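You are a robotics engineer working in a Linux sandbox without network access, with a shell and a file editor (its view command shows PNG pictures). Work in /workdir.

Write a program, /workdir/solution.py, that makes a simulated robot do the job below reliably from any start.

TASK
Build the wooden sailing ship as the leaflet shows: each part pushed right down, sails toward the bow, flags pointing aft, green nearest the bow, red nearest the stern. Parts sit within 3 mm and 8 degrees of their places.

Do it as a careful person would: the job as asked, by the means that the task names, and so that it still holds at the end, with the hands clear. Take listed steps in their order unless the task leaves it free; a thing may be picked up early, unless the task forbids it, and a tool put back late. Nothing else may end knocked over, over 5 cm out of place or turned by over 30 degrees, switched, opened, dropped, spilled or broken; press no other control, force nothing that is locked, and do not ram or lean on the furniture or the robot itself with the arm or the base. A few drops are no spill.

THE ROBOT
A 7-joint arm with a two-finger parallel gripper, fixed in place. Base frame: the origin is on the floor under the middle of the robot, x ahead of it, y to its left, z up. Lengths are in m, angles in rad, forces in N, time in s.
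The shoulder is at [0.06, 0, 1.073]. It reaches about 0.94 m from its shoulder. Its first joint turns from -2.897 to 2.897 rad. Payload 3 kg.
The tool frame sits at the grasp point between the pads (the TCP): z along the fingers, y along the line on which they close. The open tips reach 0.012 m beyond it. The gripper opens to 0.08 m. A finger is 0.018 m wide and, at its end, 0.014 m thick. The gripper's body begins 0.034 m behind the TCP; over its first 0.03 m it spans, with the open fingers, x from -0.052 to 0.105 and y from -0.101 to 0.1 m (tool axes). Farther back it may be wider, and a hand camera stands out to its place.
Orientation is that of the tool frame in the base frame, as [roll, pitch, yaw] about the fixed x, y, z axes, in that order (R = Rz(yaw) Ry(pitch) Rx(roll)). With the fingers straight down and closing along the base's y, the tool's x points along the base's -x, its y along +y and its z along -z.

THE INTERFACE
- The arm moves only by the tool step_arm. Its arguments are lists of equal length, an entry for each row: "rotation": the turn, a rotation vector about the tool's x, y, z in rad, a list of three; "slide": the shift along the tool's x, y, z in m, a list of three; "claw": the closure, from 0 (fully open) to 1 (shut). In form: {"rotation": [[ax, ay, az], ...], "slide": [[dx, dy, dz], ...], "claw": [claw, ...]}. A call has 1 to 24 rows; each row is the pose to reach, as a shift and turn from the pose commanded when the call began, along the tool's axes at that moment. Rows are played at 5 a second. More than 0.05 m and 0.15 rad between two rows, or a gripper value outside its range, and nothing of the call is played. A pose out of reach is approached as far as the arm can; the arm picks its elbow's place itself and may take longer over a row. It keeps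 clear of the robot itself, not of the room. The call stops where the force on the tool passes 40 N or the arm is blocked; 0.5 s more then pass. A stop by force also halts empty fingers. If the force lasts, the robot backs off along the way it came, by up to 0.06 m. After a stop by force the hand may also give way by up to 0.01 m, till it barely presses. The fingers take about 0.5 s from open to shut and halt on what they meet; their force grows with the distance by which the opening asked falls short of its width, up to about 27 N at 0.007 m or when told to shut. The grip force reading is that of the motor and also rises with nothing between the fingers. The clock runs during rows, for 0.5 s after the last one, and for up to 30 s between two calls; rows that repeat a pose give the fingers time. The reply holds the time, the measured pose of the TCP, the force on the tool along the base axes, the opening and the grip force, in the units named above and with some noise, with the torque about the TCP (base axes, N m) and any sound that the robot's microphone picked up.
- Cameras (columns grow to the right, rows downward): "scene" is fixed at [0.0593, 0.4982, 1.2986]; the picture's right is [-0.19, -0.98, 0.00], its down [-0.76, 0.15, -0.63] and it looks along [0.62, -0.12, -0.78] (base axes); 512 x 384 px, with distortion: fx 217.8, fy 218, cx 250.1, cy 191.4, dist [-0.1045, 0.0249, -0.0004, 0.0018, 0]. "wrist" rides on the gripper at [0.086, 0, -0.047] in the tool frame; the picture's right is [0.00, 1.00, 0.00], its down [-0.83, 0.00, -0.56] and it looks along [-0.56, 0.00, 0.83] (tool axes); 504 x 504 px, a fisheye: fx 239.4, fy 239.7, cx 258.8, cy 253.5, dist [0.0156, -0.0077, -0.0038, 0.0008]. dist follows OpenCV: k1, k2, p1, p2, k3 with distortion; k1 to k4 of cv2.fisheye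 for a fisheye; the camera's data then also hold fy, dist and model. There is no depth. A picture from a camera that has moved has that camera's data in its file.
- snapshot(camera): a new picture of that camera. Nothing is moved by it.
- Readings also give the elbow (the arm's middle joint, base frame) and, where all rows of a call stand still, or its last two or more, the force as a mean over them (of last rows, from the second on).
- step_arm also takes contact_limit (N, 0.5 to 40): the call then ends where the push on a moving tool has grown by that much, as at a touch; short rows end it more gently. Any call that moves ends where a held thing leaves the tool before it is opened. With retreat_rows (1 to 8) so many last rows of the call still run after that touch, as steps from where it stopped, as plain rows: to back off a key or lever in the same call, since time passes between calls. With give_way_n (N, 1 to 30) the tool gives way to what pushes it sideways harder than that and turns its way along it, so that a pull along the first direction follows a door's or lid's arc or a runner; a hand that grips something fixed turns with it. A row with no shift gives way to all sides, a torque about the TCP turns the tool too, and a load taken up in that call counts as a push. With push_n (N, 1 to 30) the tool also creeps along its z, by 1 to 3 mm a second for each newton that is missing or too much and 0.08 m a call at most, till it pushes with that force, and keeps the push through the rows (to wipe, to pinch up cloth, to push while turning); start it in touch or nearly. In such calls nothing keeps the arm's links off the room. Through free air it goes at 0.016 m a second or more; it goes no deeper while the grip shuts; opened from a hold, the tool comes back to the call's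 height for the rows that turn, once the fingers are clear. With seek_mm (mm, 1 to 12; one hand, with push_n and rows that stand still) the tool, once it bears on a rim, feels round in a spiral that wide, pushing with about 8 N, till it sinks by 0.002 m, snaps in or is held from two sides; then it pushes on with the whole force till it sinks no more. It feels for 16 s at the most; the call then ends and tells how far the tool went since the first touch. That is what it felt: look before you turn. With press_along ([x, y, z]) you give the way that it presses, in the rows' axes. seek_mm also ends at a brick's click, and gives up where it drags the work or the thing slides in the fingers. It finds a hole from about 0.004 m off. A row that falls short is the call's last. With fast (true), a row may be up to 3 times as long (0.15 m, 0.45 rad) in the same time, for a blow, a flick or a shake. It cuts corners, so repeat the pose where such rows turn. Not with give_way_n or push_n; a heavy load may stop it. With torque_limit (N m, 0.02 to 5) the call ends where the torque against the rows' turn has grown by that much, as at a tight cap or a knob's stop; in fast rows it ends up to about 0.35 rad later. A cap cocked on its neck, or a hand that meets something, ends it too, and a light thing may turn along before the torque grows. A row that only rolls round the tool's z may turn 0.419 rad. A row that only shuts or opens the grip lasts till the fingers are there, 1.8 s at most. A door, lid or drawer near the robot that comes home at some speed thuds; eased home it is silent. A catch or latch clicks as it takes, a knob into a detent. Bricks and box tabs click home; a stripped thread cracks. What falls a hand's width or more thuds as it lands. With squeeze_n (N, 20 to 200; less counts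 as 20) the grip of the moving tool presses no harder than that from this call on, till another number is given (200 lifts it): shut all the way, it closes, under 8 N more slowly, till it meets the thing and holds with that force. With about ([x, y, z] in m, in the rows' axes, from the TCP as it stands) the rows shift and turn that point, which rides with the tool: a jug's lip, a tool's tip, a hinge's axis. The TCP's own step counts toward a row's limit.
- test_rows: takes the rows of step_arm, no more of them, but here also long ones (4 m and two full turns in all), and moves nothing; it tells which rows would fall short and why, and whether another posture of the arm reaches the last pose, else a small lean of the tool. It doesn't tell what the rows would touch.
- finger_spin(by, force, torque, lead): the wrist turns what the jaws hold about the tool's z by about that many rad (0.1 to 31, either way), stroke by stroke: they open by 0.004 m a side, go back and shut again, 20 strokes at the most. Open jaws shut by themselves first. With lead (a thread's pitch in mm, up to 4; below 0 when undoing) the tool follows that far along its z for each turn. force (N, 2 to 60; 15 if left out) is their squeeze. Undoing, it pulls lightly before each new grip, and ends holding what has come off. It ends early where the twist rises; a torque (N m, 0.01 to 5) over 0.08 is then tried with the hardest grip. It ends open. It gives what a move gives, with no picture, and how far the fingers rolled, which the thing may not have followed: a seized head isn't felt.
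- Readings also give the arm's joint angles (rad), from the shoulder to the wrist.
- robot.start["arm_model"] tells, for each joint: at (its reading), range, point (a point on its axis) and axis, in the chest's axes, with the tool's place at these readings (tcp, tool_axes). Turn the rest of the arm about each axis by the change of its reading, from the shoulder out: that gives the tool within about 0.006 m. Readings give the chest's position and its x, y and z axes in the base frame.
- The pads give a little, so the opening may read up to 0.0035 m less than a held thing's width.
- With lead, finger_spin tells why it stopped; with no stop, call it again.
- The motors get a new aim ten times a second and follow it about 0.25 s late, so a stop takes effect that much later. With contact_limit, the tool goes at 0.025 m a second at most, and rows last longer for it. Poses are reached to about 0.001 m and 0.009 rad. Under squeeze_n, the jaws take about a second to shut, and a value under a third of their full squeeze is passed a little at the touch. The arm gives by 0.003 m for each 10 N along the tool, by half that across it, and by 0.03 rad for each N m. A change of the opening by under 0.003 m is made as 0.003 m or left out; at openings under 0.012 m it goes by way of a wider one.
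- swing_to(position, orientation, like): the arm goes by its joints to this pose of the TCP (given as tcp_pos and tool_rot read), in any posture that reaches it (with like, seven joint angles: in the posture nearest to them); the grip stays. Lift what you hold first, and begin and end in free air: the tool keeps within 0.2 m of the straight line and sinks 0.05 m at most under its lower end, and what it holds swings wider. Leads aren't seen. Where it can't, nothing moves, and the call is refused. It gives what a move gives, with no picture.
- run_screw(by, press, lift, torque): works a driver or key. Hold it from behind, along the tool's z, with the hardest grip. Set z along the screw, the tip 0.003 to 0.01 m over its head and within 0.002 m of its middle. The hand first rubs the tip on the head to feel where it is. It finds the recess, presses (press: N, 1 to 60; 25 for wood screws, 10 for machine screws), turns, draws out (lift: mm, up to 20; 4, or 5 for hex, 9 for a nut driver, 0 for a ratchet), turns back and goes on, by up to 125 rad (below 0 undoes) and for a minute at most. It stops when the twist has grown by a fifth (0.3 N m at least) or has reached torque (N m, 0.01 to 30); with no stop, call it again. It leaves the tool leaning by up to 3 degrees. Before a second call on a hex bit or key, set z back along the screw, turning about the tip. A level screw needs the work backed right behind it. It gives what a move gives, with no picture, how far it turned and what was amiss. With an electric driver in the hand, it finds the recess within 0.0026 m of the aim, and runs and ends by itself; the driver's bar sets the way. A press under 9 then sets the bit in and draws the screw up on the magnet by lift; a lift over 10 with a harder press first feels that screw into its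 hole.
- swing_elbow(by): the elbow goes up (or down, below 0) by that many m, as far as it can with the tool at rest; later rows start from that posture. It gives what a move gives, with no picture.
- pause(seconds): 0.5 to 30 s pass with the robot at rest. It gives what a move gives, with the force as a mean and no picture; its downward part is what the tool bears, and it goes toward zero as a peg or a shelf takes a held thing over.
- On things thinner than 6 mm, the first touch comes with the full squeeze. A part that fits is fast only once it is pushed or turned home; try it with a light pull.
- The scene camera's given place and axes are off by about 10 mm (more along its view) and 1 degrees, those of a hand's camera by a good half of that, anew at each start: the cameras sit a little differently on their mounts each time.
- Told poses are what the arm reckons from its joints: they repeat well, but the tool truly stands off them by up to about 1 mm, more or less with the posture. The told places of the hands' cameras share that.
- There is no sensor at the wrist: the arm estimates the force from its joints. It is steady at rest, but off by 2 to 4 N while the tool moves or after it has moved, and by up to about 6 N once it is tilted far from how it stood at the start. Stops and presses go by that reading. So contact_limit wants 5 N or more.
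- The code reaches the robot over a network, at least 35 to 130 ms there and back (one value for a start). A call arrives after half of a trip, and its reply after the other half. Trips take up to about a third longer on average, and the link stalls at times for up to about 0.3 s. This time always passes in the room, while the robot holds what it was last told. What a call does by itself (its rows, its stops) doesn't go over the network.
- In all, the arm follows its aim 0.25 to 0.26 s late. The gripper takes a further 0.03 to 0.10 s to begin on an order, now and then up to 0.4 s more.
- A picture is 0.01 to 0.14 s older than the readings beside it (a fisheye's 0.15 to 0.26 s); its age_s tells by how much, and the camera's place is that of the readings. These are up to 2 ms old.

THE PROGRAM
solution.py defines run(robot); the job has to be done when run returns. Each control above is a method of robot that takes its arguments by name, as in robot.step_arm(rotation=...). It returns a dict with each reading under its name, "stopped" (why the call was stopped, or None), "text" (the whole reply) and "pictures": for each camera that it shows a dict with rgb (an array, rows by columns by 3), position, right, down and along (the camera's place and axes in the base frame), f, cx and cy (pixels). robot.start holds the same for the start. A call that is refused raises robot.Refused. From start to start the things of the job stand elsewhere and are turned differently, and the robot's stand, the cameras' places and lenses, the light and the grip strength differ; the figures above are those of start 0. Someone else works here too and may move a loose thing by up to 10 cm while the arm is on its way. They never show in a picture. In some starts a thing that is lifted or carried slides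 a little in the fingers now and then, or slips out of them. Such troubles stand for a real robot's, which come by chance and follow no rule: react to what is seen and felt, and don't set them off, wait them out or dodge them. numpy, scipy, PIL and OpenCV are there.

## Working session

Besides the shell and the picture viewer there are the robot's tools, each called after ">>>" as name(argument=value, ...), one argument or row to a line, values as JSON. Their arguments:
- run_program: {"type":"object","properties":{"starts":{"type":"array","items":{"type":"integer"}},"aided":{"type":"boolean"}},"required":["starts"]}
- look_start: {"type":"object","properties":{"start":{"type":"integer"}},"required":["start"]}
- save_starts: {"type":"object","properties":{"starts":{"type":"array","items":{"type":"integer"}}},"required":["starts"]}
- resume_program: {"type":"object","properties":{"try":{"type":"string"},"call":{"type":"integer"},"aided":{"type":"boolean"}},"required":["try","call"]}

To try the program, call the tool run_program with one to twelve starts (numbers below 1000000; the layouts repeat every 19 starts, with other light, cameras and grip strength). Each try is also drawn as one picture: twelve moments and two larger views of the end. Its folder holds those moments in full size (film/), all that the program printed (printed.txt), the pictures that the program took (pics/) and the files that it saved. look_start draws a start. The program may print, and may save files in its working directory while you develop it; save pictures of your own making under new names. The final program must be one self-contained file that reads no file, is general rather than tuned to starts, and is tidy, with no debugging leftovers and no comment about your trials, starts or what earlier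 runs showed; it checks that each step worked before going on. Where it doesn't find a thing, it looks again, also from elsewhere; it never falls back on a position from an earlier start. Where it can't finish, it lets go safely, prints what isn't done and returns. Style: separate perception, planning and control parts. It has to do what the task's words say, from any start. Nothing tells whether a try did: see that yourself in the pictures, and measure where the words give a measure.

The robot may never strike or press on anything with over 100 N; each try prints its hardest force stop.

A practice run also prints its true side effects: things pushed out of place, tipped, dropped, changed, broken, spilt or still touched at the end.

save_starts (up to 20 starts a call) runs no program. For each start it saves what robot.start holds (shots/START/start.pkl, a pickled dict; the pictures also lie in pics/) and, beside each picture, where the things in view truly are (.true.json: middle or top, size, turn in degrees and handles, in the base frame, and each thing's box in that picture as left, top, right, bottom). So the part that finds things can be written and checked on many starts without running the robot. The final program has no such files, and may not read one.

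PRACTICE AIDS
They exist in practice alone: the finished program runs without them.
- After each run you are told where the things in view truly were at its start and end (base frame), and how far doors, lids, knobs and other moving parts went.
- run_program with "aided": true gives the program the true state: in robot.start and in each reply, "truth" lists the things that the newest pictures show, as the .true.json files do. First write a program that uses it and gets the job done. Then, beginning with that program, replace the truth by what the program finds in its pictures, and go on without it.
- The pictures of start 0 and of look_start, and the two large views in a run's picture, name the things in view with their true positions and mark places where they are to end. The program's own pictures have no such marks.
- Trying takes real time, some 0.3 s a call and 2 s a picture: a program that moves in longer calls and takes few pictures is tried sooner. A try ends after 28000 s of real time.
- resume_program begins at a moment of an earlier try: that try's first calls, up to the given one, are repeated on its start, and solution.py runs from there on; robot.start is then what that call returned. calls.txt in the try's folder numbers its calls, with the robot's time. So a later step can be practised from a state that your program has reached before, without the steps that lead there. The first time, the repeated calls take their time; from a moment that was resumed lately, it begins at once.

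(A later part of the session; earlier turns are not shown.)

>>> run_program(
  starts=[153,154,164,167,169,152,155,156],
  aided=true,
)

```text
start 153: the program ran to its end; ended at 1162 s after 937 calls; force stops 0; side effects: none; picture: runs/026_start153/film.png
truly, at the start (base frame, m): ship hull middle [0.352, 0.564, 0.791], turned -38.0 degrees; ship cabin middle [0.155, 0.529, 0.759], turned -160.0 degrees; ship helm middle [-0.086, 0.754, 0.759], turned -3.0 degrees; lifeboat middle [0.446, 0.304, 0.748], turned -44.0 degrees; model cannon middle [0.242, 0.325, 0.751], turned 34.0 degrees; model cannon middle [0.199, 0.419, 0.751], turned -173.0 degrees; short mast middle [0.099, 0.82, 0.803], turned -44.0 degrees; large sail middle [-0.008, 0.708, 0.772], turned -91.0 degrees; topmast middle [0.649, 0.345, 0.783], turned -65.0 degrees; small sail middle [0.298, 0.239, 0.748], turned -165.0 degrees; red flag middle [0.378, 0.358, 0.758], turned 28.0 degrees; long mast middle [0.062, 0.854, 0.813], turned -44.0 degrees; large sail middle [-0.011, 0.645, 0.784], turned -43.0 degrees; topmast middle [0.344, 0.412, 0.783], turned -94.0 degrees; small sail middle [0.453, 0.207, 0.779], turned -42.0 degrees; yellow flag middle [0.288, 0.356, 0.758], turned 148.0 degrees
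truly, at the end (base frame, m): ship hull middle [0.352, 0.565, 0.791], turned -38.0 degrees; ship cabin middle [0.212, 0.675, 0.829], turned -38.0 degrees; ship helm middle [0.222, 0.668, 0.859], turned 142.0 degrees; lifeboat middle [0.295, 0.61, 0.818], turned 142.0 degrees; model cannon middle [0.391, 0.57, 0.821], turned 142.0 degrees; model cannon middle [0.357, 0.526, 0.821], turned -38.0 degrees; short mast middle [0.259, 0.639, 0.851], turned 52.0 degrees; large sail middle [0.262, 0.636, 0.866], turned -37.0 degrees; topmast middle [0.412, 0.518, 0.936], turned -38.0 degrees; small sail middle [0.262, 0.636, 0.946], turned -38.0 degrees; red flag middle [0.252, 0.645, 0.986], turned -39.0 degrees; long mast middle [0.333, 0.58, 0.861], turned -38.0 degrees; large sail middle [0.415, 0.516, 0.866], turned -38.0 degrees; topmast middle [0.259, 0.639, 0.936], turned -128.0 degrees; small sail middle [0.336, 0.577, 0.966], turned -39.0 degrees; yellow flag middle [0.325, 0.586, 1.006], turned -38.0 degrees
The ship is built.

start 154: the program ran to its end; ended at 1263 s after 963 calls; force stops 0; side effects: none; picture: runs/026_start154/film.png
truly, at the start (base frame, m): ship hull middle [0.427, 0.492, 0.791], turned -45.0 degrees; ship cabin middle [0.19, 0.432, 0.759], turned 163.0 degrees; ship helm middle [0.514, 0.605, 0.759], turned 90.0 degrees; lifeboat middle [0.37, 0.381, 0.748], turned 141.0 degrees; model cannon middle [0.337, 0.305, 0.751], turned -113.0 degrees; model cannon middle [0.451, 0.261, 0.751], turned -170.0 degrees; short mast middle [0.226, 0.766, 0.803], turned -68.0 degrees; large sail middle [0.069, 0.694, 0.784], turned -55.0 degrees; topmast middle [0.659, 0.459, 0.783], turned 115.0 degrees; small sail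 middle [0.358, 0.196, 0.761], turned 110.0 degrees; red flag middle [0.409, 0.304, 0.758], turned -11.0 degrees; long mast middle [0.207, 0.813, 0.813], turned -68.0 degrees; large sail middle [0.1, 0.649, 0.784], turned -55.0 degrees; topmast middle [0.702, 0.29, 0.783], turned 83.0 degrees; small sail middle [0.517, 0.147, 0.779], turned -34.0 degrees; yellow flag middle [0.208, 0.566, 0.758], turned -90.0 degrees
truly, at the end (base frame, m): ship hull middle [0.427, 0.492, 0.791], turned -45.0 degrees; ship cabin middle [0.301, 0.617, 0.829], turned -45.0 degrees; ship helm middle [0.309, 0.609, 0.859], turned -44.0 degrees; lifeboat middle [0.376, 0.542, 0.818], turned 135.0 degrees; model cannon middle [0.427, 0.452, 0.821], turned -44.0 degrees; model cannon middle [0.467, 0.492, 0.821], turned 135.0 degrees; large sail middle [0.413, 0.506, 0.886], turned -46.0 degrees; topmast middle [0.342, 0.576, 0.936], turned -44.0 degrees; small sail middle [0.413, 0.507, 0.966], turned -45.0 degrees; red flag middle [0.335, 0.583, 0.986], turned -43.0 degrees; long mast middle [0.41, 0.509, 0.861], turned 45.0 degrees; large sail middle [0.484, 0.436, 0.866], turned -45.0 degrees; topmast middle [0.481, 0.438, 0.936], turned 45.0 degrees; small sail middle [0.483, 0.435, 0.946], turned -45.0 degrees; yellow flag middle [0.403, 0.516, 1.006], turned -46.0 degrees; short mast middle [0.481, 0.438, 0.851], turned -45.0 degrees
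The ship is built.

start 164: the program ran to its end; ended at 1341 s after 1016 calls; force stops 0; side effects: none; picture: runs/026_start164/film.png
truly, at the start (base frame, m): ship hull middle [0.52, 0.542, 0.791], turned -51.0 degrees; ship cabin middle [0.312, 0.493, 0.759], turned 47.0 degrees; ship helm middle [0.22, 0.476, 0.759], turned 28.0 degrees; lifeboat middle [0.241, 0.652, 0.748], turned 175.0 degrees; model cannon middle [0.501, 0.157, 0.751], turned -49.0 degrees; model cannon middle [0.493, 0.424, 0.751], turned -180.0 degrees; short mast middle [0.312, 0.791, 0.803], turned -33.0 degrees; large sail middle [0.109, 0.762, 0.766], turned 151.0 degrees; topmast middle [0.712, 0.357, 0.783], turned 4.0 degrees; small sail middle [0.488, 0.247, 0.748], turned 107.0 degrees; red flag middle [0.411, 0.471, 0.758], turned -135.0 degrees; long mast middle [0.27, 0.819, 0.813], turned -33.0 degrees; large sail middle [0.156, 0.63, 0.784], turned -35.0 degrees; topmast middle [0.561, 0.094, 0.783], turned -135.0 degrees; small sail middle [0.614, 0.171, 0.779], turned -45.0 degrees; yellow flag middle [0.286, 0.427, 0.758], turned -164.0 degrees
truly, at the end (base frame, m): ship hull middle [0.52, 0.542, 0.791], turned -51.0 degrees; ship cabin middle [0.408, 0.681, 0.829], turned -51.0 degrees; ship helm middle [0.415, 0.672, 0.859], turned 129.0 degrees; lifeboat middle [0.474, 0.599, 0.818], turned 129.0 degrees; model cannon middle [0.516, 0.503, 0.821], turned -51.0 degrees; model cannon middle [0.559, 0.538, 0.821], turned 130.0 degrees; short mast middle [0.445, 0.635, 0.851], turned -141.0 degrees; large sail middle [0.447, 0.633, 0.866], turned -52.0 degrees; topmast middle [0.568, 0.483, 0.936], turned -51.0 degrees; small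 sail middle [0.507, 0.559, 0.966], turned -51.0 degrees; red flag middle [0.44, 0.643, 0.986], turned -52.0 degrees; long mast middle [0.505, 0.561, 0.861], turned 39.0 degrees; large sail middle [0.57, 0.481, 0.866], turned -51.0 degrees; topmast middle [0.445, 0.636, 0.936], turned -52.0 degrees; small sail middle [0.57, 0.481, 0.946], turned -51.0 degrees; yellow flag middle [0.499, 0.569, 1.006], turned -51.0 degrees
The ship is built.

start 167: the program ran to its end; ended at 1767 s after 1306 calls; force stops 0; side effects: none; picture: runs/026_start167/film.png
truly, at the start (base frame, m): ship hull middle [0.453, 0.409, 0.791], turned -45.0 degrees; ship cabin middle [0.164, 0.444, 0.759], turned 102.0 degrees; ship helm middle [0.424, 0.257, 0.759], turned 114.0 degrees; lifeboat middle [0.245, 0.318, 0.748], turned -148.0 degrees; model cannon middle [0.476, 0.241, 0.751], turned 54.0 degrees; model cannon middle [0.676, 0.226, 0.751], turned -169.0 degrees; short mast middle [0.268, 0.671, 0.803], turned -72.0 degrees; large sail middle [0.132, 0.689, 0.766], turned -167.0 degrees; topmast middle [0.378, 0.303, 0.783], turned -143.0 degrees; small sail middle [0.365, 0.159, 0.761], turned 103.0 degrees; red flag middle [0.398, 0.353, 0.758], turned -50.0 degrees; long mast middle [0.253, 0.718, 0.813], turned -72.0 degrees; large sail middle [0.042, 0.531, 0.784], turned -27.0 degrees; topmast middle [0.616, 0.406, 0.783], turned -153.0 degrees; small sail middle [0.554, 0.086, 0.779], turned -33.0 degrees; yellow flag middle [0.237, 0.486, 0.758], turned -130.0 degrees
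truly, at the end (base frame, m): ship hull middle [0.452, 0.409, 0.791], turned -45.0 degrees; ship cabin middle [0.327, 0.537, 0.829], turned -45.0 degrees; ship helm middle [0.336, 0.528, 0.859], turned -45.0 degrees; lifeboat middle [0.401, 0.461, 0.818], turned 135.0 degrees; model cannon middle [0.452, 0.37, 0.821], turned -46.0 degrees; model cannon middle [0.491, 0.41, 0.821], turned 134.0 degrees; short mast middle [0.368, 0.495, 0.851], turned -45.0 degrees; large sail middle [0.371, 0.492, 0.866], turned -45.0 degrees; topmast middle [0.435, 0.428, 0.956], turned -46.0 degrees; small sail middle [0.438, 0.425, 0.966], turned -46.0 degrees; red flag middle [0.362, 0.503, 0.986], turned -45.0 degrees; long mast middle [0.435, 0.427, 0.861], turned 44.0 degrees; large sail middle [0.508, 0.353, 0.866], turned -46.0 degrees; topmast middle [0.369, 0.495, 0.936], turned -45.0 degrees; small sail middle [0.509, 0.353, 0.946], turned -46.0 degrees; yellow flag middle [0.428, 0.435, 1.006], turned -46.0 degrees
The ship is built.

start 169: the program ran to its end; ended at 1640 s after 1178 calls; force stops 0; side effects: none; picture: runs/026_start169/film.png
truly, at the start (base frame, m): ship hull middle [0.504, 0.514, 0.791], turned -44.0 degrees; ship cabin middle [0.232, 0.437, 0.759], turned 2.0 degrees; ship helm middle [0.485, 0.296, 0.759], turned -143.0 degrees; lifeboat middle [0.148, 0.534, 0.748], turned 33.0 degrees; model cannon middle [0.426, 0.389, 0.751], turned 21.0 degrees; model cannon middle [0.763, 0.378, 0.751], turned 154.0 degrees; short mast middle [0.291, 0.786, 0.803], turned -52.0 degrees; large sail middle [0.165, 0.71, 0.747], turned 127.0 degrees; topmast middle [0.671, 0.247, 0.783], turned 148.0 degrees; small sail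 middle [0.545, 0.312, 0.748], turned 47.0 degrees; red flag middle [0.389, 0.276, 0.758], turned 114.0 degrees; long mast middle [0.26, 0.825, 0.813], turned -52.0 degrees; large sail middle [0.188, 0.608, 0.784], turned -30.0 degrees; topmast middle [0.853, 0.367, 0.783], turned -136.0 degrees; small sail middle [0.517, 0.16, 0.761], turned 42.0 degrees; yellow flag middle [0.325, 0.412, 0.758], turned 156.0 degrees
truly, at the end (base frame, m): ship hull middle [0.504, 0.514, 0.791], turned -44.0 degrees; ship cabin middle [0.376, 0.638, 0.829], turned -44.0 degrees; ship helm middle [0.385, 0.63, 0.859], turned -44.0 degrees; lifeboat middle [0.452, 0.565, 0.818], turned 136.0 degrees; model cannon middle [0.504, 0.475, 0.821], turned -44.0 degrees; model cannon middle [0.543, 0.515, 0.821], turned 136.0 degrees; short mast middle [0.418, 0.597, 0.851], turned -134.0 degrees; large sail middle [0.421, 0.595, 0.866], turned -45.0 degrees; topmast middle [0.559, 0.462, 0.936], turned -44.0 degrees; small sail middle [0.49, 0.529, 0.966], turned -44.0 degrees; red flag middle [0.412, 0.604, 0.986], turned -44.0 degrees; long mast middle [0.486, 0.531, 0.861], turned -134.0 degrees; large sail middle [0.489, 0.529, 0.886], turned -44.0 degrees; topmast middle [0.419, 0.597, 0.936], turned 136.0 degrees; small sail middle [0.422, 0.595, 0.946], turned -44.0 degrees; yellow flag middle [0.48, 0.538, 1.006], turned -44.0 degrees
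The ship is built.

start 152: the program ran to its end; ended at 576 s after 392 calls; force stops 0; side effects: none; picture: runs/026_start152/film.png
truly, at the start (base frame, m): ship hull middle [0.642, 0.427, 0.791], turned -41.0 degrees; ship cabin middle [0.364, 0.34, 0.759], turned 2.0 degrees; ship helm middle [0.425, 0.28, 0.759], turned -10.0 degrees; lifeboat middle [0.599, 0.156, 0.748], turned 35.0 degrees; model cannon middle [0.268, 0.394, 0.751], turned 77.0 degrees; model cannon middle [0.716, -0.063, 0.751], turned 5.0 degrees; short mast middle [0.446, 0.719, 0.803], turned -63.0 degrees; large sail middle [0.235, 0.64, 0.784], turned -35.0 degrees; topmast middle [0.475, 0.234, 0.783], turned -21.0 degrees; small sail middle [0.587, 0.169, 0.756], turned 80.0 degrees; red flag middle [0.614, 0.308, 0.758], turned -151.0 degrees; long mast middle [0.424, 0.764, 0.813], turned -63.0 degrees; large sail middle [0.28, 0.609, 0.784], turned -35.0 degrees; topmast middle [0.796, 0.197, 0.783], turned 24.0 degrees; small sail middle [0.716, 0.06, 0.779], turned -45.0 degrees; yellow flag middle [0.428, 0.418, 0.758], turned 174.0 degrees
truly, at the end (base frame, m): ship hull middle [0.642, 0.427, 0.791], turned -41.0 degrees; ship cabin middle [0.506, 0.544, 0.829], turned -41.0 degrees; ship helm middle [0.515, 0.536, 0.859], turned -40.0 degrees; lifeboat middle [0.6, 0.156, 0.748], turned 36.0 degrees; model cannon middle [0.268, 0.394, 0.751], turned 77.0 degrees; model cannon middle [0.716, -0.063, 0.751], turned 5.0 degrees; short mast middle [0.446, 0.719, 0.803], turned -63.0 degrees; large sail middle [0.235, 0.64, 0.784], turned -35.0 degrees; topmast middle [0.475, 0.234, 0.783], turned -21.0 degrees; small sail middle [0.582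, 0.204, 0.748], turned 90.0 degrees; red flag middle [0.614, 0.308, 0.758], turned -151.0 degrees; long mast middle [0.424, 0.764, 0.813], turned -63.0 degrees; large sail middle [0.28, 0.609, 0.784], turned -35.0 degrees; topmast middle [0.796, 0.197, 0.783], turned 24.0 degrees; small sail middle [0.716, 0.06, 0.779], turned -45.0 degrees; yellow flag middle [0.428, 0.418, 0.758], turned 174.0 degrees
Stopped, as a part could not be found or taken.
Not fitted: lifeboat, cannon to starboard, cannon to port, short mast at the bow, long mast in the middle, short mast at the stern, large sail at the bow, large sail in the middle, large sail at the stern, topmast at the bow, topmast in the middle, topmast at the stern, small sail at the bow, small sail in the middle, small sail at the stern, green flag, yellow flag, red flag

start 155: the program ran to its end; ended at 1364 s after 971 calls; force stops 0; side effects: none; picture: runs/026_start155/film.png
truly, at the start (base frame, m): ship hull middle [0.649, 0.155, 0.791], turned -90.0 degrees; ship cabin middle [0.466, 0.342, 0.759], turned 171.0 degrees; ship helm middle [0.438, 0.036, 0.759], turned -22.0 degrees; lifeboat middle [0.569, 0.372, 0.748], turned 81.0 degrees; model cannon middle [0.401, 0.315, 0.751], turned -24.0 degrees; model cannon middle [0.541, 0.159, 0.751], turned 44.0 degrees; short mast middle [0.629, 0.492, 0.803], turned -90.0 degrees; large sail middle [0.468, 0.604, 0.747], turned 83.0 degrees; topmast middle [0.562, 0.226, 0.783], turned -132.0 degrees; small sail middle [0.448, -0.065, 0.748], turned 115.0 degrees; red flag middle [0.463, 0.123, 0.758], turned 145.0 degrees; long mast middle [0.629, 0.542, 0.813], turned -90.0 degrees; large sail middle [0.448, 0.524, 0.757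], turned -94.0 degrees; topmast middle [0.707, -0.185, 0.783], turned 172.0 degrees; small sail middle [0.509, -0.14, 0.779], turned -93.0 degrees; yellow flag middle [0.515, 0.095, 0.758], turned 144.0 degrees
truly, at the end (base frame, m): ship hull middle [0.649, 0.155, 0.791], turned -90.0 degrees; ship cabin middle [0.649, 0.333, 0.829], turned -90.0 degrees; ship helm middle [0.65, 0.321, 0.859], turned 90.0 degrees; lifeboat middle [0.649, 0.227, 0.818], turned -90.0 degrees; model cannon middle [0.621, 0.128, 0.821], turned -90.0 degrees; model cannon middle [0.677, 0.128, 0.821], turned 90.0 degrees; short mast middle [0.649, 0.274, 0.851], turned 180.0 degrees; large sail middle [0.649, 0.271, 0.866], turned -91.0 degrees; topmast middle [0.65, 0.274, 0.936], turned -180.0 degrees; small sail middle [0.65, 0.271, 0.946], turned -91.0 degrees; red flag middle [0.65, 0.284, 0.986], turned -90.0 degrees; long mast middle [0.649, 0.179, 0.861], turned 0.0 degrees; large sail middle [0.649, 0.176, 0.886], turned -90.0 degrees; topmast middle [0.649, 0.079, 0.936], turned -180.0 degrees; small sail middle [0.649, 0.075, 0.946], turned -90.0 degrees; yellow flag middle [0.649, 0.189, 1.006], turned -91.0 degrees
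The ship is built.

start 156: the program ran to its end; ended at 1215 s after 956 calls; force stops 0; side effects: none; picture: runs/026_start156/film.png
truly, at the start (base frame, m): ship hull middle [0.408, 0.494, 0.791], turned -38.0 degrees; ship cabin middle [0.107, 0.547, 0.759], turned 112.0 degrees; ship helm middle [0.013, 0.544, 0.759], turned 58.0 degrees; lifeboat middle [0.415, 0.322, 0.748], turned 108.0 degrees; model cannon middle [0.301, 0.448, 0.751], turned 124.0 degrees; model cannon middle [0.237, 0.407, 0.751], turned 127.0 degrees; short mast middle [0.152, 0.762, 0.803], turned -57.0 degrees; large sail middle [-0.025, 0.707, 0.784], turned -29.0 degrees; topmast middle [0.542, 0.52, 0.783], turned 25.0 degrees; small sail middle [0.366, 0.239, 0.748], turned 38.0 degrees; red flag middle [0.28, 0.343, 0.758], turned -144.0 degrees; long mast middle [0.125, 0.804, 0.813], turned -57.0 degrees; large sail middle [0.023, 0.679, 0.784], turned -29.0 degrees; topmast middle [0.348, 0.371, 0.783], turned -27.0 degrees; small sail middle [0.51, 0.174, 0.779], turned -44.0 degrees; yellow flag middle [0.176, 0.435, 0.758], turned -123.0 degrees
truly, at the end (base frame, m): ship hull middle [0.408, 0.494, 0.791], turned -38.0 degrees; ship cabin middle [0.268, 0.605, 0.829], turned -38.0 degrees; ship helm middle [0.277, 0.598, 0.859], turned 143.0 degrees; lifeboat middle [0.351, 0.539, 0.818], turned 142.0 degrees; model cannon middle [0.447, 0.499, 0.821], turned 141.0 degrees; model cannon middle [0.412, 0.454, 0.821], turned -38.0 degrees; short mast middle [0.314, 0.568, 0.851], turned -128.0 degrees; large sail middle [0.392, 0.507, 0.886], turned -38.0 degrees; topmast middle [0.314, 0.568, 0.936], turned 52.0 degrees; small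 sail middle [0.317, 0.566, 0.946], turned -38.0 degrees; red flag middle [0.307, 0.574, 0.986], turned -39.0 degrees; long mast middle [0.389, 0.509, 0.861], turned 52.0 degrees; large sail middle [0.47, 0.445, 0.866], turned -38.0 degrees; topmast middle [0.389, 0.509, 0.956], turned -38.0 degrees; small sail middle [0.471, 0.445, 0.946], turned -38.0 degrees; yellow flag middle [0.381, 0.515, 1.006], turned -38.0 degrees
The ship is built.
```

```bash
cd /workdir; for s in 153 154 164 167 169 152 155 156; do echo == $s; grep -E "MOVE.*->.*[^t] +[0-9.]+ w|laid|found|TROUBLE|tipped|miss|TOUCH|rolling|Trace|Error|STOP|BLOCKED|UNSEAT" runs/026_start$s/log.txt | grep -v direct | cut -c1-130 | head -24; done
```

```text
== 153
  78 c65 p32 found 23 lacking []
 190 c136 p54 MOVE helm@-85,753 -> helm  6.6 w22 tilt 0
 235 c164 p63   laid helm@140,487 0.69 [-0.3 1.4 0.2|0.0 0.0 -1.0] T(-1 0 0) y-179 t0/0
 580 c463 p153 MOVE large sail a-165 r9@-7,709 -> large sail at the stern  7.3 w6 tilt 17
 615 c484 p160   rolling [0.2 0.6 -0.3|0.3 -0.2 -0.2] [0.2, -0.2, 1.4] tilt 38 T(0 0 36) y1 t139/140
 638 c508 p168   laid large sail a-50 r0@155,473 0.69 [3.4 0.3 -3.7|-0.4 -0.1 -0.3] T(2 0 0) y1 t51/51
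 925 c755 p240 MOVE small sail a-43 r0@300,240 -> small sail at the stern  6.1 w18 tilt 7
 970 c783 p249   laid small sail a-43 r0@135,520 0.72 [1.7 0.3 -0.8|0.3 -0.2 0.3] T(0 1 1) y-0 t43/43
== 154
  82 c65 p32 found 23 lacking []
 205 c139 p54 MOVE lifeboat@369,380 -> lifeboat  4.7 w63 tilt 15
 251 c167 p63   laid lifeboat@207,464 0.71 [1.3 -2.5 0.1|-0.1 0.0 3.8] T(-0 1 -1) y0 t0/0
 865 c660 p218 MOVE small sail a-179 r0@358,193 -> small sail in the middle  6.8 w6 tilt 9
 904 c681 p225   rolling [0.2 1.2 -0.4|0.3 -0.3 -0.3] [1.4, 1.8, 1.4] tilt 40 T?
 926 c705 p233   laid small sail a-43 r0@208,452 0.75 [4.2 3.6 -3.9|2.7 0.0 2.7] T(-1 3 1) y0 t43/43
 978 c742 p244 MOVE small sail a179 r0@662,155 -> small sail at the stern  6.8 w6 tilt 9
1011 c764 p251   rolling [-0.1 -1.2 -1.1|0.1 -0.2 -0.2] [0.2, 1.4, 1.8] tilt 39 T?
1035 c788 p259   laid small sail a-46 r-21@658,266 0.34 [-7.6 -9.3 -10.7|-6.2 -5.8 23.8] T?
1049 c800 p265 found ['small sail a-43 r0@655,257'] lacking []
== 164
  76 c61 p30 found 23 lacking []
 189 c133 p52 MOVE large sail@199,599 -> None  6.9 w22 tilt 30
 230 c161 p61   laid large sail a-50 r0@285,505 0.60 [-0.2 0.2 1.4|0.3 -0.1 0.3] T?
 270 c196 p72 MOVE cannon@500,157 -> cannon to starboard  4.9 w32 tilt 15
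 322 c225 p81   laid cannon a0 r-10@360,437 0.57 [-0.6 4.4 -0.4|-1.0 16.3 -177.1] T(-3 -7 0) y179 t0/11
 373 c267 p94 MOVE cannon@492,425 -> cannon to port  7.1 w23 tilt 15
 677 c522 p166 MOVE large sail a179 r1@109,762 -> large sail at the stern  13.6 w27 tilt 15
 742 c550 p175   laid large sail a179 r0@305,495 0.76 [1.7 0.5 -0.1|-2.0 -0.5 -0.1] T(0 -2 0) y0 t180/180
 742 c550 p175 MOVE large sail a179 r0@305,495 -> large sail at the stern  8.0 w6 tilt 0
 778 c571 p182   rolling [-0.1 -0.1 -0.9|-0.0 -0.0 0.3] [-0.5, 1.1, 3.0] tilt 37 T(0 -2 36) y1 t138/140
 798 c594 p190   laid large sail a-50 r0@304,542 0.66 [3.8 0.1 -3.7|1.1 -0.0 0.7] T(0 2 0) y1 t51/51
1067 c811 p256 MOVE small sail a-42 r0@605,84 -> small sail at the stern  7.9 w18 tilt 20
1074 c815 p258 MOVE small sail a-42 r0@600,76 -> small sail at the stern  7.2 w18 tilt 20
1130 c843 p267   laid small sail a-43 r0@310,514 0.77 [2.3 -0.0 -1.6|-0.0 -0.0 -0.0] T?
== 167
  81 c66 p32 found 23 lacking []
 194 c137 p54 MOVE helm@425,257 -> helm  5.1 w24 tilt 15
 250 c173 p66   laid helm@209,406 0.65 [-3.0 -2.4 0.4|0.0 -0.1 -0.0] T(-1 -1 -0) y-1 t0/0
 331 c253 p82 TROUBLE the part does not go in
 353 c267 p85   laid helm@209,401 0.55 [0.7 -1.1 -0.0|-0.0 0.1 1.5] T(-1 -0 0) y-2 t0/0
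 396 c311 p97 MOVE topmast@379,303 -> None  10.1 w8 tilt 0
 463 c340 p106   laid topmast@217,423 0.68 [-0.1 0.7 -0.0|-0.0 -0.2 0.2] T(-1 -0 -0) y-0 t0/0
 463 c340 p106 MOVE red flag@399,354 -> None  6.6 w15 tilt 18
 527 c359 p112 STOP stopped in row 6: the held thing left the tool; the commanded pose is now the measured one [329.8 316.1 814.5|
 527 c359 p112 TROUBLE the part slipped out of the fingers
 538 c371 p118 found ['red flag a-120 r-89@302,364'] lacking []
 563 c387 p126 found ['cannon@626,266'] lacking []
 563 c387 p126 MOVE cannon@478,241 -> cannon to starboard  5.3 w32 tilt 15
 616 c415 p135   laid cannon@318,299 0.62 [1.8 0.0 0.2|0.0 -0.0 -1.0] T(-1 -0 0) y0 t0/0
 664 c452 p146 MOVE cannon@626,266 -> cannon to port  8.4 w32 tilt 30
 717 c479 p155   laid cannon@318,297 0.61 [1.1 1.2 -0.2|0.0 0.0 -0.6] T(-1 -0 0) y1 t0/0
 975 c699 p222 MOVE large sail a-179 r1@134,690 -> large sail at the stern  7.0 w6 tilt 2
1005 c719 p229   rolling [0.4 1.2 -1.5|-0.0 0.3 0.2] [1.4, -2.2, 1.5] tilt 37 T(0 2 33) y0 t140/140
1025 c742 p237   laid large sail a-50 r0@138,625 0.61 [4.8 -1.5 -3.7|-0.1 -0.1 0.0] T(-0 -2 -1) y-0 t51/51
1260 c930 p294 MOVE small sail a-179 r0@366,157 -> small sail in the middle  6.9 w6 tilt 9
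1300 c952 p301   rolling [0.0 0.2 0.3|0.1 -0.2 0.1] [1.4, -2.1, 0.9] tilt 39 T(-4 -2 39) y5 t138/140
1320 c975 p309   laid small sail a-56 r-3@176,657 0.30 [11.2 -14.1 -8.9|-0.4 -13.2 4.2] T(-18 -3 -2) y-7 t43/56
1333 c987 p315 found ['small sail a-43 r0@159,653'] lacking []
1384 c1028 p328 MOVE small sail a-43 r0@522,3 -> small sail at the stern  8.4 w29 tilt 20
== 169
  82 c65 p32 found 23 lacking []
 192 c136 p54 MOVE large sail@187,608 -> None  6.3 w18 tilt 9
 235 c164 p63   laid large sail a-44 r13@456,329 0.45 [-8.1 6.7 -14.3|9.0 6.1 -9.8] T(-0 -9 17) y12 t51/46
 250 c176 p69 found ['large sail a-50 r0@455,321'] lacking []
 294 c211 p80 MOVE cannon@426,388 -> cannon to starboard  4.8 w35 tilt 0
 332 c239 p89   laid cannon@376,364 0.73 [0.7 2.2 0.3|0.0 -0.0 1.0] T(-0 1 0) y-0 t0/0
 370 c274 p100 MOVE cannon@763,378 -> cannon to port  5.6 w19 tilt 0
 562 c436 p147 MOVE topmast@649,525 -> None  4.1 w8 tilt 0
 635 c466 p157   laid topmast@388,379 0.73 [-0.9 -0.8 0.2|-0.2 0.1 0.0] T?
 707 c521 p172 MOVE topmast@388,379 -> None  6.8 w8 tilt 0
 750 c548 p181   laid topmast@398,370 0.75 [0.1 0.3 0.3|0.2 -0.0 -0.2] T?
 750 c548 p181 MOVE topmast@398,370 -> None  7.8 w8 tilt 0
 789 c575 p190   laid topmast@397,369 0.77 [-1.0 0.1 -0.1|-0.1 -0.1 -0.2] T?
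 789 c575 p190 MOVE topmast@397,369 -> None  8.8 w8 tilt 0
 831 c602 p199   laid topmast@397,370 0.74 [0.1 -0.7 0.1|0.1 -0.1 0.4] T?
 831 c602 p199 MOVE large sail a-50 r0@455,321 -> large sail in the middle  9.8 w29 tilt 20
 884 c631 p208   laid large sail a-50 r0@272,489 0.69 [8.7 -2.9 -10.1|-1.5 -0.0 -1.3] T(-2 1 0) y0 t51/51
 932 c668 p219 MOVE large sail a-50 r0@166,708 -> large sail at the stern  15.1 w18 tilt 21
 992 c697 p228   laid large sail a-50 r0@280,482 0.66 [1.6 0.1 -0.4|-0.0 0.0 -0.0] T(-1 2 -0) y0 t51/51
1040 c725 p237   laid large sail a-50 r0@254,483 0.75 [3.2 0.7 -1.9|0.0 0.1 0.0] T(-0 3 -1) y-0 t51/50
1314 c943 p305 MOVE small sail a-179 r0@515,158 -> small sail at the stern  8.2 w6 tilt 0
1353 c965 p312   rolling [-0.7 -1.0 -0.6|-0.0 0.3 -0.0] [-0.6, -1.2, 5.3] tilt 41 T?
1376 c989 p320   laid small sail a-46 r-9@399,382 0.37 [-2.9 -6.4 -5.1|-4.9 -3.9 7.8] T(-4 4 6) y-17 t43/47
1390 c1001 p326 found ['small sail a-43 r0@395,384'] lacking []
== 152
  80 c64 p31 found 23 lacking []
 244 c177 p74 found [] lacking []
 244 c177 p74 MOVE small sail a-20 r0@587,167 -> None  4.4 w18 tilt 6
 305 c211 p86   laid small sail a-42 r0@582,202 0.65 [1.2 0.4 -0.5|0.0 0.0 0.1] T(-0 2 1) y-0 t43/43
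 367 c265 p113 found [] lacking []
 425 c307 p134 found [] lacking []
 483 c349 p155 found [] lacking []
 551 c391 p176 found [] lacking []
== 155
  81 c65 p32 found 23 lacking []
 200 c136 p54 MOVE large sail@505,433 -> None  12.4 w18 tilt 9
 272 c165 p63   laid large sail a-50 r0@771,-47 0.02 [1.1 -3.9 -1.3|2.5 -0.0 2.1] T?
 285 c177 p69 found ['large sail a-50 r0@768,-23'] lacking []
 285 c177 p69 MOVE lifeboat@568,372 -> lifeboat  6.4 w59 tilt 15
 333 c204 p78   laid lifeboat@478,53 0.61 [0.7 -1.6 1.1|0.1 0.0 -1.7] T(2 1 -2) y-0 t0/0
 413 c274 p100 MOVE cannon@542,159 -> cannon to port  6.3 w41 tilt 15
 431 c282 p103 TROUBLE the part is gone
 449 c296 p109 found ['cannon@516,211'] lacking []
 730 c511 p175 MOVE large sail a-50 r0@468,601 -> large sail at the stern  9.5 w18 tilt 12
 776 c540 p184   laid large sail a-50 r0@762,-48 0.63 [2.4 -0.1 -2.0|0.0 0.0 -0.0] T(-1 2 0) y0 t51/51
 824 c568 p193   laid large sail a-50 r0@723,490 0.65 [3.3 -0.2 -2.2|0.3 0.0 0.1] T(3 -0 -1) y-0 t51/51
1106 c785 p259 MOVE small sail a-43 r0@448,-66 -> small sail at the stern  8.3 w18 tilt 20
1154 c814 p268   laid small sail a-42 r0@645,-187 0.69 [0.3 -0.4 0.6|-0.0 0.0 -0.0] T(2 1 1) y0 t43/43
== 156
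  80 c65 p32 found 23 lacking []
 285 c217 p77 MOVE topmast@348,371 -> None  5.5 w8 tilt 0
 323 c244 p86   laid topmast@506,305 0.75 [-1.0 0.4 -0.3|-0.2 -0.0 -0.1] T(0 -1 -0) y90 t0/0
 884 c710 p226 MOVE small sail a-43 r0@365,238 -> small sail at the stern  5.8 w18 tilt 2
 923 c737 p235   laid small sail a-42 r0@146,555 0.66 [0.9 -0.0 -0.6|-0.1 0.1 0.0] T(0 1 1) y-0 t43/43
1092 c878 p275 MOVE green flag@230,509 -> green flag  8.1 w19 tilt 30
1153 c906 p284   laid green flag@137,528 0.76 [1.4 -0.7 -0.1|-0.0 0.0 -0.4] 
```

```bash
cd /workdir && ls && wc -l src/*.py && ls dev && ls runs | tail -30
```

```text
dev
pics
runs
shots
solution.py
src
start0
tmp
   100 src/a_geom.py
   130 src/b2_parts.py
   101 src/b3_kinds.py
   183 src/b_shape.py
   134 src/c_cam.py
   107 src/d_fit.py
   128 src/e2_room.py
   117 src/e3_track.py
   281 src/e_find.py
    94 src/f_kin.py
   249 src/g_grasp.py
   244 src/h_plan.py
   196 src/i_moves.py
   142 src/j_arm.py
   253 src/k_look.py
   333 src/l_job.py
  2792 total
base.py
both.sh
build.py
cal.pkl
common.py
data.py
dbg.py
e1.py
e2.py
e3.py
e4.py
e5.py
e6.py
ed.py
hist.py
lg.py
m2.py
m_hull.py
m_parts.py
m_sails.py
m_untangle.py
near.py
ps.py
rl.py
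room.pkl
sets.pkl
show_found.py
t.py
t_find.py
t_kin.py
t_plan.py
view.py
why.py
021_start107
021_start110
021_start85
021_start92
021_start93
021_start96
021_start97
022_start97
023_start97
024_start115
024_start116
024_start121
024_start123
024_start126
024_start129
024_start130
024_start131
025_start134
025_start135
025_start145
025_start148
025_start150
026_start152
026_start153
026_start154
026_start155
026_start156
026_start164
026_start167
026_start169
```

```bash
cd /workdir && cat src/l_job.py
```

```text
# =============================================================================
# Control: the job
# =============================================================================

class Builder:
    ABOVE = 35 * MM  # how far over a part the hand has a last look
    MISSES = np.array([(0, 0), (0, 0), (1, 0), (-1, 0), (2, 0), (-2, 0), (0, 1), (0, -1)]) * 1.2 * MM

    def __init__(self, robot):
        self.arm, self.scene, kin = Arm(robot), Scene(), Kinematics(robot.start)
        self.scout, self.planner = Scout(self.arm, kin, self.scene), Planner(kin, self.scene)
        self.prepared, self.uncovered, self.hunts = set(), [], 0

    def empty_seats(self):
        """The empty seats of the leaflet's first step that is not done."""
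        return next(filter(None, ([seat for seat in seats if seat not in self.scene.seated] for seats in STEPS)), [])

    def build(self):
        scout = self.scout
        if not resume(self):  #DBG
          scout.survey()
        for _ in range(110):
            try:
                checkpoint(self)  #DBG
                if scout.hold:
                    self.lay_down()
                elif scout.suspects:
                    scout.search_suspects()
                elif self.empty_seats():
                    self.advance(self.empty_seats())
                elif self.inspect():
                    return
            except Trouble as trouble:
                log("TROUBLE", trouble)  #DBG
                self.recover()
        raise Stuck("too much went wrong")

    def advance(self, seats):
        """Makes one move toward filling the seats."""
        self.scene.caution = 1.0
        move = NO_MOVE if seats[0] in self.prepared else self.planner.precaution(seats)
        if not move.thing:
            self.prepared.update(seats)
            move = self.planner.move_toward(seats)
        if move.thing:
            self.make(move)
        else:
            self.hunt()

    def hunt(self):
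        """Looks for a part that is lacking: under a fallen sail, or else all over the bench."""
        self.hunts += 1
        if self.hunts > 6:
            raise Stuck("a part could not be found or taken")
        fallen = [thing for thing in self.scene.loose if thing.kind in SAILS and thing.pose[2, 2] < 0.98 and thing not in self.uncovered]
        move = self.planner.next_move([(thing, None) for thing in fallen]) if fallen and self.hunts > 1 else NO_MOVE
        if move.thing:
            self.scout.suspects.append(move.thing.middle)
            self.make(move)
        else:
            self.scene.failures.clear()
            self.scout.search_everywhere()

    def inspect(self):
        """Looks the finished ship over; tells whether all its parts are in their places."""
        views = self.scout.around(self.scene.hull.middle, 0.3)
        self.scout.follow_ship(views)
        self.scout.audit_seats(views)
        return not self.empty_seats()

    def recover(self):
        arm, scout = self.arm, self.scout
        if scout.hold and not arm.loaded:
            scout.hold = None
            scout.suspects.append(arm.tool[:3, 3])

    def leave(self):
        """Puts down what the hand still holds and takes the hand away."""
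        with contextlib.suppress(Trouble, Stuck):
            if self.scout.hold:
                self.lay_down()
        with contextlib.suppress(Trouble):
            self.scout.travel(self.scout.camera_at(0.42 * level(heading(self.arm.tool[:3, 3])) + 1.13 * EZ, heading(self.arm.tool[:3, 3]), 68 * DEG))

    def make(self, move):
        log("MOVE", desc(move.thing), "->", move.seat and move.seat.name, "direct" if move.direct else "", "%.1f" % move.cost, "w%.0f tilt %.0f" % (move.stance.width / MM, np.arccos(min(1, -move.stance.tool[2, 2])) / DEG))  #DBG
        with self.attempt(move.stance):
            stance, views = self.approach(move)
            if stance is None:
                return
            if stance.width == 0:
                return self.tip(move.thing, stance)
            self.take(move.thing, stance, views)
        hold = self.scout.hold
        for _ in range(4):
            stance = move.seat and hold.square and self.planner.seat_site(move.seat, hold.grasp).stance(0)
            if not stance or not (move.direct or stance.cost < MOVE_COST):
                break
            with self.attempt(stance):
                if self.insert(move.seat, stance):
                    return
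        self.lay_down(move.seat)

    @contextlib.contextmanager
    def attempt(self, stance):
        """Notes the stance if things go wrong in it, so that another is chosen next time."""
        try:
            yield
        except Trouble:
            self.scene.failures.append(stance.tool)
            raise

    def approach(self, move):
        """Looks at the part from above. Returns the stance for it as it truly lies, None if the move is off, and the views."""
        thing, scout = move.thing, self.scout
        self.arm.set_opening(self.arm.FULL_OPENING)
        views = scout.both_sides(shifted(move.stance.tool, move.stance.way + 2 * self.ABOVE * EZ))
        if not views:
            raise Trouble("the part is out of reach")
        seen = refitted(thing, views, self.scene.things, scout.rng)
        log("  seen %.2f" % seen.merit, show(inverse(thing.pose) @ seen.pose), off_truth(seen))  #DBG
        if seen.merit < 0.3:
            scout.lose(thing)
            return None, views
        before, thing.pose = thing.pose, squared(thing.kind, seen.pose)
        apart, angle = gap(before, thing.pose)
        if not scout.audit(views, thing.middle) or apart > 6 * MM or angle > 12 * DEG:
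            return None, views
        stance = self.planner.pick_site(thing, grasps=move.stance.grasp).stance(0)
        return (stance if stance and stance.cost < move.stance.cost + 1.5 else None), views

    def come_down(self, stance, goal):
        """Brings the hand over a pose near the stance, and down to it."""
        arm, kin = self.arm, self.scout.kin
        if not self.scout.travel(goal):
            raise Trouble("the place is out of reach")
        if self.scene.obstacles().link_room(kin.links(kin.solve([stance.tool], arm.joints, steps=8)[0]))[0] < -0.1:
            raise Trouble("the arm would touch something")
        if not arm.loaded:
            arm.set_opening(stance.width and stance.width + 2 * PAD_GAP)
        arm.creep(goal)

    def way_out(self, stance):
        return stance.way if stance.way.any() else self.ABOVE * EZ

    def withdraw(self, stance):
        self.arm.move(shifted(self.arm.tool, self.way_out(stance)), self.arm.GENTLE)

    def look_again(self, thing, views):
        """Adds a view of the part to the others and refines its pose; tells whether it is still there."""
        scout = self.scout
        views.append(self.arm.look())
        if scout.clear_views(thing, views[-1:], 0.5) and scout.sighting(thing, views[-1:]).merit < 0.15:
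            scout.lose(thing)
            return False
        seen = refitted(thing, views, self.scene.things)
        log("  again %.2f" % seen.merit, show(inverse(thing.pose) @ seen.pose))  #DBG
        if gap(seen.pose, thing.pose)[0] < 3 * MM:
            thing.pose = squared(thing.kind, seen.pose)
        return True

    def take(self, thing, stance, views):
        arm, scene, scout = self.arm, self.scene, self.scout
        self.come_down(stance, shifted(stance.tool, self.way_out(stance)))
        if not self.look_again(thing, views):
            raise Trouble("the part is gone")
        goal = thing.pose @ stance.grasp.poses[0]
        arrived = arm.feel([goal], 8) or gap(arm.tool, goal)[0] < 2 * MM
        if arrived:
            arm.move(goal)
            arrived = self.look_again(thing, views)
        if arrived:
            arm.shut()
        if not arrived or arm.empty:
            log("  miss", arrived, arm.opening, show(inverse(goal) @ arm.tool), arm.joints)  #DBG
            arm.open(stance.width + 2 * PAD_GAP)
            self.withdraw(stance)
            raise Trouble("the fingers missed the part")
        scene.remove(thing)
        scout.hold, arm.loaded = Hold(thing, views[-1]), True
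        scout.hold.pinch(arm.look(), scene.things)
        arm.move(shifted(arm.tool, 0.02 * EZ), arm.SLOW)
        arm.move(shifted(arm.tool, 0.02 * EZ), arm.GENTLE)
        view = arm.look()
        if abs(arm.opening - scout.hold.opening) > MM:
            scout.hold.pinch(view, scene.things)
        scout.hold.follow(view)
        log("  held %.2f" % scout.hold.merits[-1], "square" if scout.hold.square else "askew", show(scout.hold.at @ stance.grasp.poses[0]), off_truth(scout.hold.body(arm.tool)))  #DBG

    def tip(self, sail, stance):
        """Tips over a sail that stands on its back, with the shut fingers."""
        fallen, paths = tipping_push(sail)
        path = min(paths, key=lambda path: gap(path[0], stance.tool)[1])
        self.come_down(stance, path[0])
        self.arm.feel(path[1:], 9)
        log("  tipped", show(inverse(path[-1]) @ self.arm.tool), self.arm.reply["force"])  #DBG
        self.scene.failures.append(stance.tool)
        self.withdraw(stance)
        sail.pose = fallen
        self.confirm(sail)

    def confirm(self, thing):
        """Looks whether a part has come to rest where it should."""
        scout = self.scout
        views = scout.both_sides(shifted(self.arm.tool, self.ABOVE * EZ))
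        seen = refitted(thing, views, self.scene.things, scout.rng)
        log("  laid", desc(seen), "%.2f" % seen.merit, show(inverse(thing.pose) @ seen.pose), off_truth(seen))  #DBG
        if seen.merit < 0.5:
            scout.lose(thing)
        else:
            thing.pose = squared(thing.kind, seen.pose)

    def lay_down(self, seat=None):
        arm, scene, scout = self.arm, self.scene, self.scout
        hold = scout.hold
        scene.detours[hold.kind] += 1
        for last_try in (False, False, True):
            stance, rest = self.planner.lay_down(hold.kind, hold.grasp, seat)
            if stance is None:
                raise Stuck("there is no room to put a part down")
            scout.travel(shifted(stance.tool, self.ABOVE * EZ))
            if not scout.audit([scout.look()], rest[:3, 3]):
                scout.search_suspects()
            elif last_try or self.as_planned(stance):
                break
        with self.attempt(stance):
            self.come_down(stance, shifted(stance.tool, 0.015 * EZ))
        if by_flap(hold.kind, stance.grasp)[0]:
            self.roll_over(stance)
        else:
            arm.feel([shifted(stance.tool, -0.5 * MM * EZ)], 5)
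            self.let_go(stance)
        thing = Thing(hold.kind, rest)
        scene.add([thing])
        self.uncovered.append(thing)
        self.confirm(thing)

    def as_planned(self, stance):
        """Whether the part is still held as it was when the stance was planned."""
        apart, angle = gap(stance.grasp.poses[0], inverse(self.scout.hold.at))
        return apart < 1.5 * MM and angle < 3 * DEG

    def let_go(self, stance):
        self.arm.open(stance.width + 2 * PAD_GAP)
        self.scout.hold = None
        self.withdraw(stance)

    def roll_over(self, stance):
        """Sets a sail on the edge of its hub, and leads it over into its leaning rest."""
        arm, path = self.arm, rolling_path(stance.grasp)
        arm.feel([shifted(stance.tool, -1.5 * MM * EZ)], 5)
        log("  rolling", show(inverse(stance.tool) @ arm.tool), arm.reply["force"], "tilt %.0f" % (np.arccos(-arm.tool[2, 2]) / DEG), off_truth(self.scout.hold.body(arm.tool)))  #DBG
        for at, width in zip(path.poses[1:], path.widths[1:]):
            arm.open(width)
            arm.move(stance.part @ at, arm.SLOW)
            if DEV.get("film"): arm.look(); log("  roll", [(t["tilt"], t["centre"]) for t in DEV["truth"] if "sail" in t["name"] and np.linalg.norm(t["centre"] - stance.part[:3, 3]) < 0.08], arm.reply["force"] if "force" in arm.reply else "")  #DBG
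        self.scout.hold = None
        self.withdraw(stance)

    def seat_goal(self, seat, place, views):
        """The tool's pose with the held part right down at its place in the hull's frame, going by what the seat is on."""
        scene = self.scene
        base = scene.seated.get(seat.base, scene.hull)
        seen = Thing(base.kind, base.pose)
        spread = (1.5 * MM, 1.5 * MM, MM, 0.005, 0.005, 0.005) if seat.base else (MM, MM, 0.5 * MM, 0.001, 0.001, 0.01)
        support = fit(seen, views, neighbours(base, self.scout.screens(views[-1], base)), (4, 3, 2), spread)
        log("  base %.2f" % support, show(inverse(base.pose) @ seen.pose), "held %.2f" % self.scout.hold.merits[-1], off_truth(self.scout.hold.body(self.arm.tool)))  #DBG
        return (seen.pose @ inverse(base.pose) if support > 0.25 else np.eye(4)) @ scene.hull.pose @ place @ inverse(self.scout.hold.at)

    def insert(self, seat, stance):
        """Puts the held part into the seat. Returns False if things have changed so that it needs another stance."""
        arm, scene, scout = self.arm, self.scene, self.scout
        place = min(seat.poses, key=lambda T: gap(scene.hull.pose @ T, stance.part)[1])
        views = scout.both_sides(shifted(stance.tool, (seat.depth + self.ABOVE) * EZ))
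        if not views or not scout.follow_ship(views) or not self.as_planned(stance):
            return False
        goal = self.seat_goal(seat, place, views)
        if max(scout.hold.merits[-3:]) < 0.35:
            raise Trouble("it is not clear how the part is held")
        self.come_down(stance, shifted(goal, (seat.depth + 0.009) * EZ))
        sideways = unit(stance.tool[:3, 1] * (1, 1, 0))
        for miss in self.MISSES:
            view = scout.look()
            if not self.as_planned(stance):
                return False
            goal = self.seat_goal(seat, place, views + [view])
            if self.press(shifted(goal, miss[0] * np.cross(sideways, EZ) + miss[1] * sideways), seat.depth):
                break
            arm.move(shifted(goal, (seat.depth + 0.012) * EZ), arm.GENTLE)
        else:
            raise Trouble("the part does not go in")
        part = Thing(seat.kind, scene.hull.pose @ place)
        scene.fill(seat, part)
        self.hunts = 0
        self.let_go(stance)
        views = scout.both_sides(shifted(arm.tool, self.ABOVE * EZ))
        log("  SEATED", seat.name)  #DBG
        if views and scout.follow_ship(views) and not scout.sits(part, views):
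            scout.suspects.append(part.middle)
        return True

    def press(self, goal, depth):
        """Lowers the part, and once it has entered pushes it right down; tells whether it went there."""
        arm, aim = self.arm, self.arm.corrected(goal)
        for height, gain in ((6.5, 0.8), (4.5, 0.5), (2.5, 0.33)):
            arm.follow([shifted(aim, (depth + height * MM) * EZ)], arm.STEADY)
            aim = between(aim, arm.corrected(goal), gain)
            DEV["hover"] = DEV.get("hover", []) + [((arm.tool @ self.scout.hold.at - goal @ self.scout.hold.at)[:2, 3] / MM).round(1)]  #DBG
        for force in (6, 14):
            arm.play(arm.rows([shifted(aim, -(2 + force / 2) * MM * EZ)], arm.SLOW), contact_limit=force)
            aim, short = arm.corrected(goal), arm.tool[2, 3] - goal[2, 3]
            log("  press", force, "short %.1f" % (short / MM), *DEV.pop("hover", []), ((arm.tool @ self.scout.hold.at - goal @ self.scout.hold.at)[:2, 3] / MM).round(1), arm.reply["force"])  #DBG
            if short < -(1 + force / 2) * MM:
                raise Trouble("the part has passed its seat")
            if short > depth - 0.6 * MM:
                break
        arm.ease_off()
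        return short < 3 * MM


def run(robot):
    builder = Builder(robot)
    try:
        builder.build()
    except Stuck as reason:
        print(f"Stopped, as {reason}.")
    finally:  #DBG
        checkpoint(builder)  #DBG
    builder.leave()
    undone = [seat.name for seats in STEPS for seat in seats if seat not in builder.scene.seated]
    print("Not fitted: " + ", ".join(undone) if undone else "The ship is built.")
```

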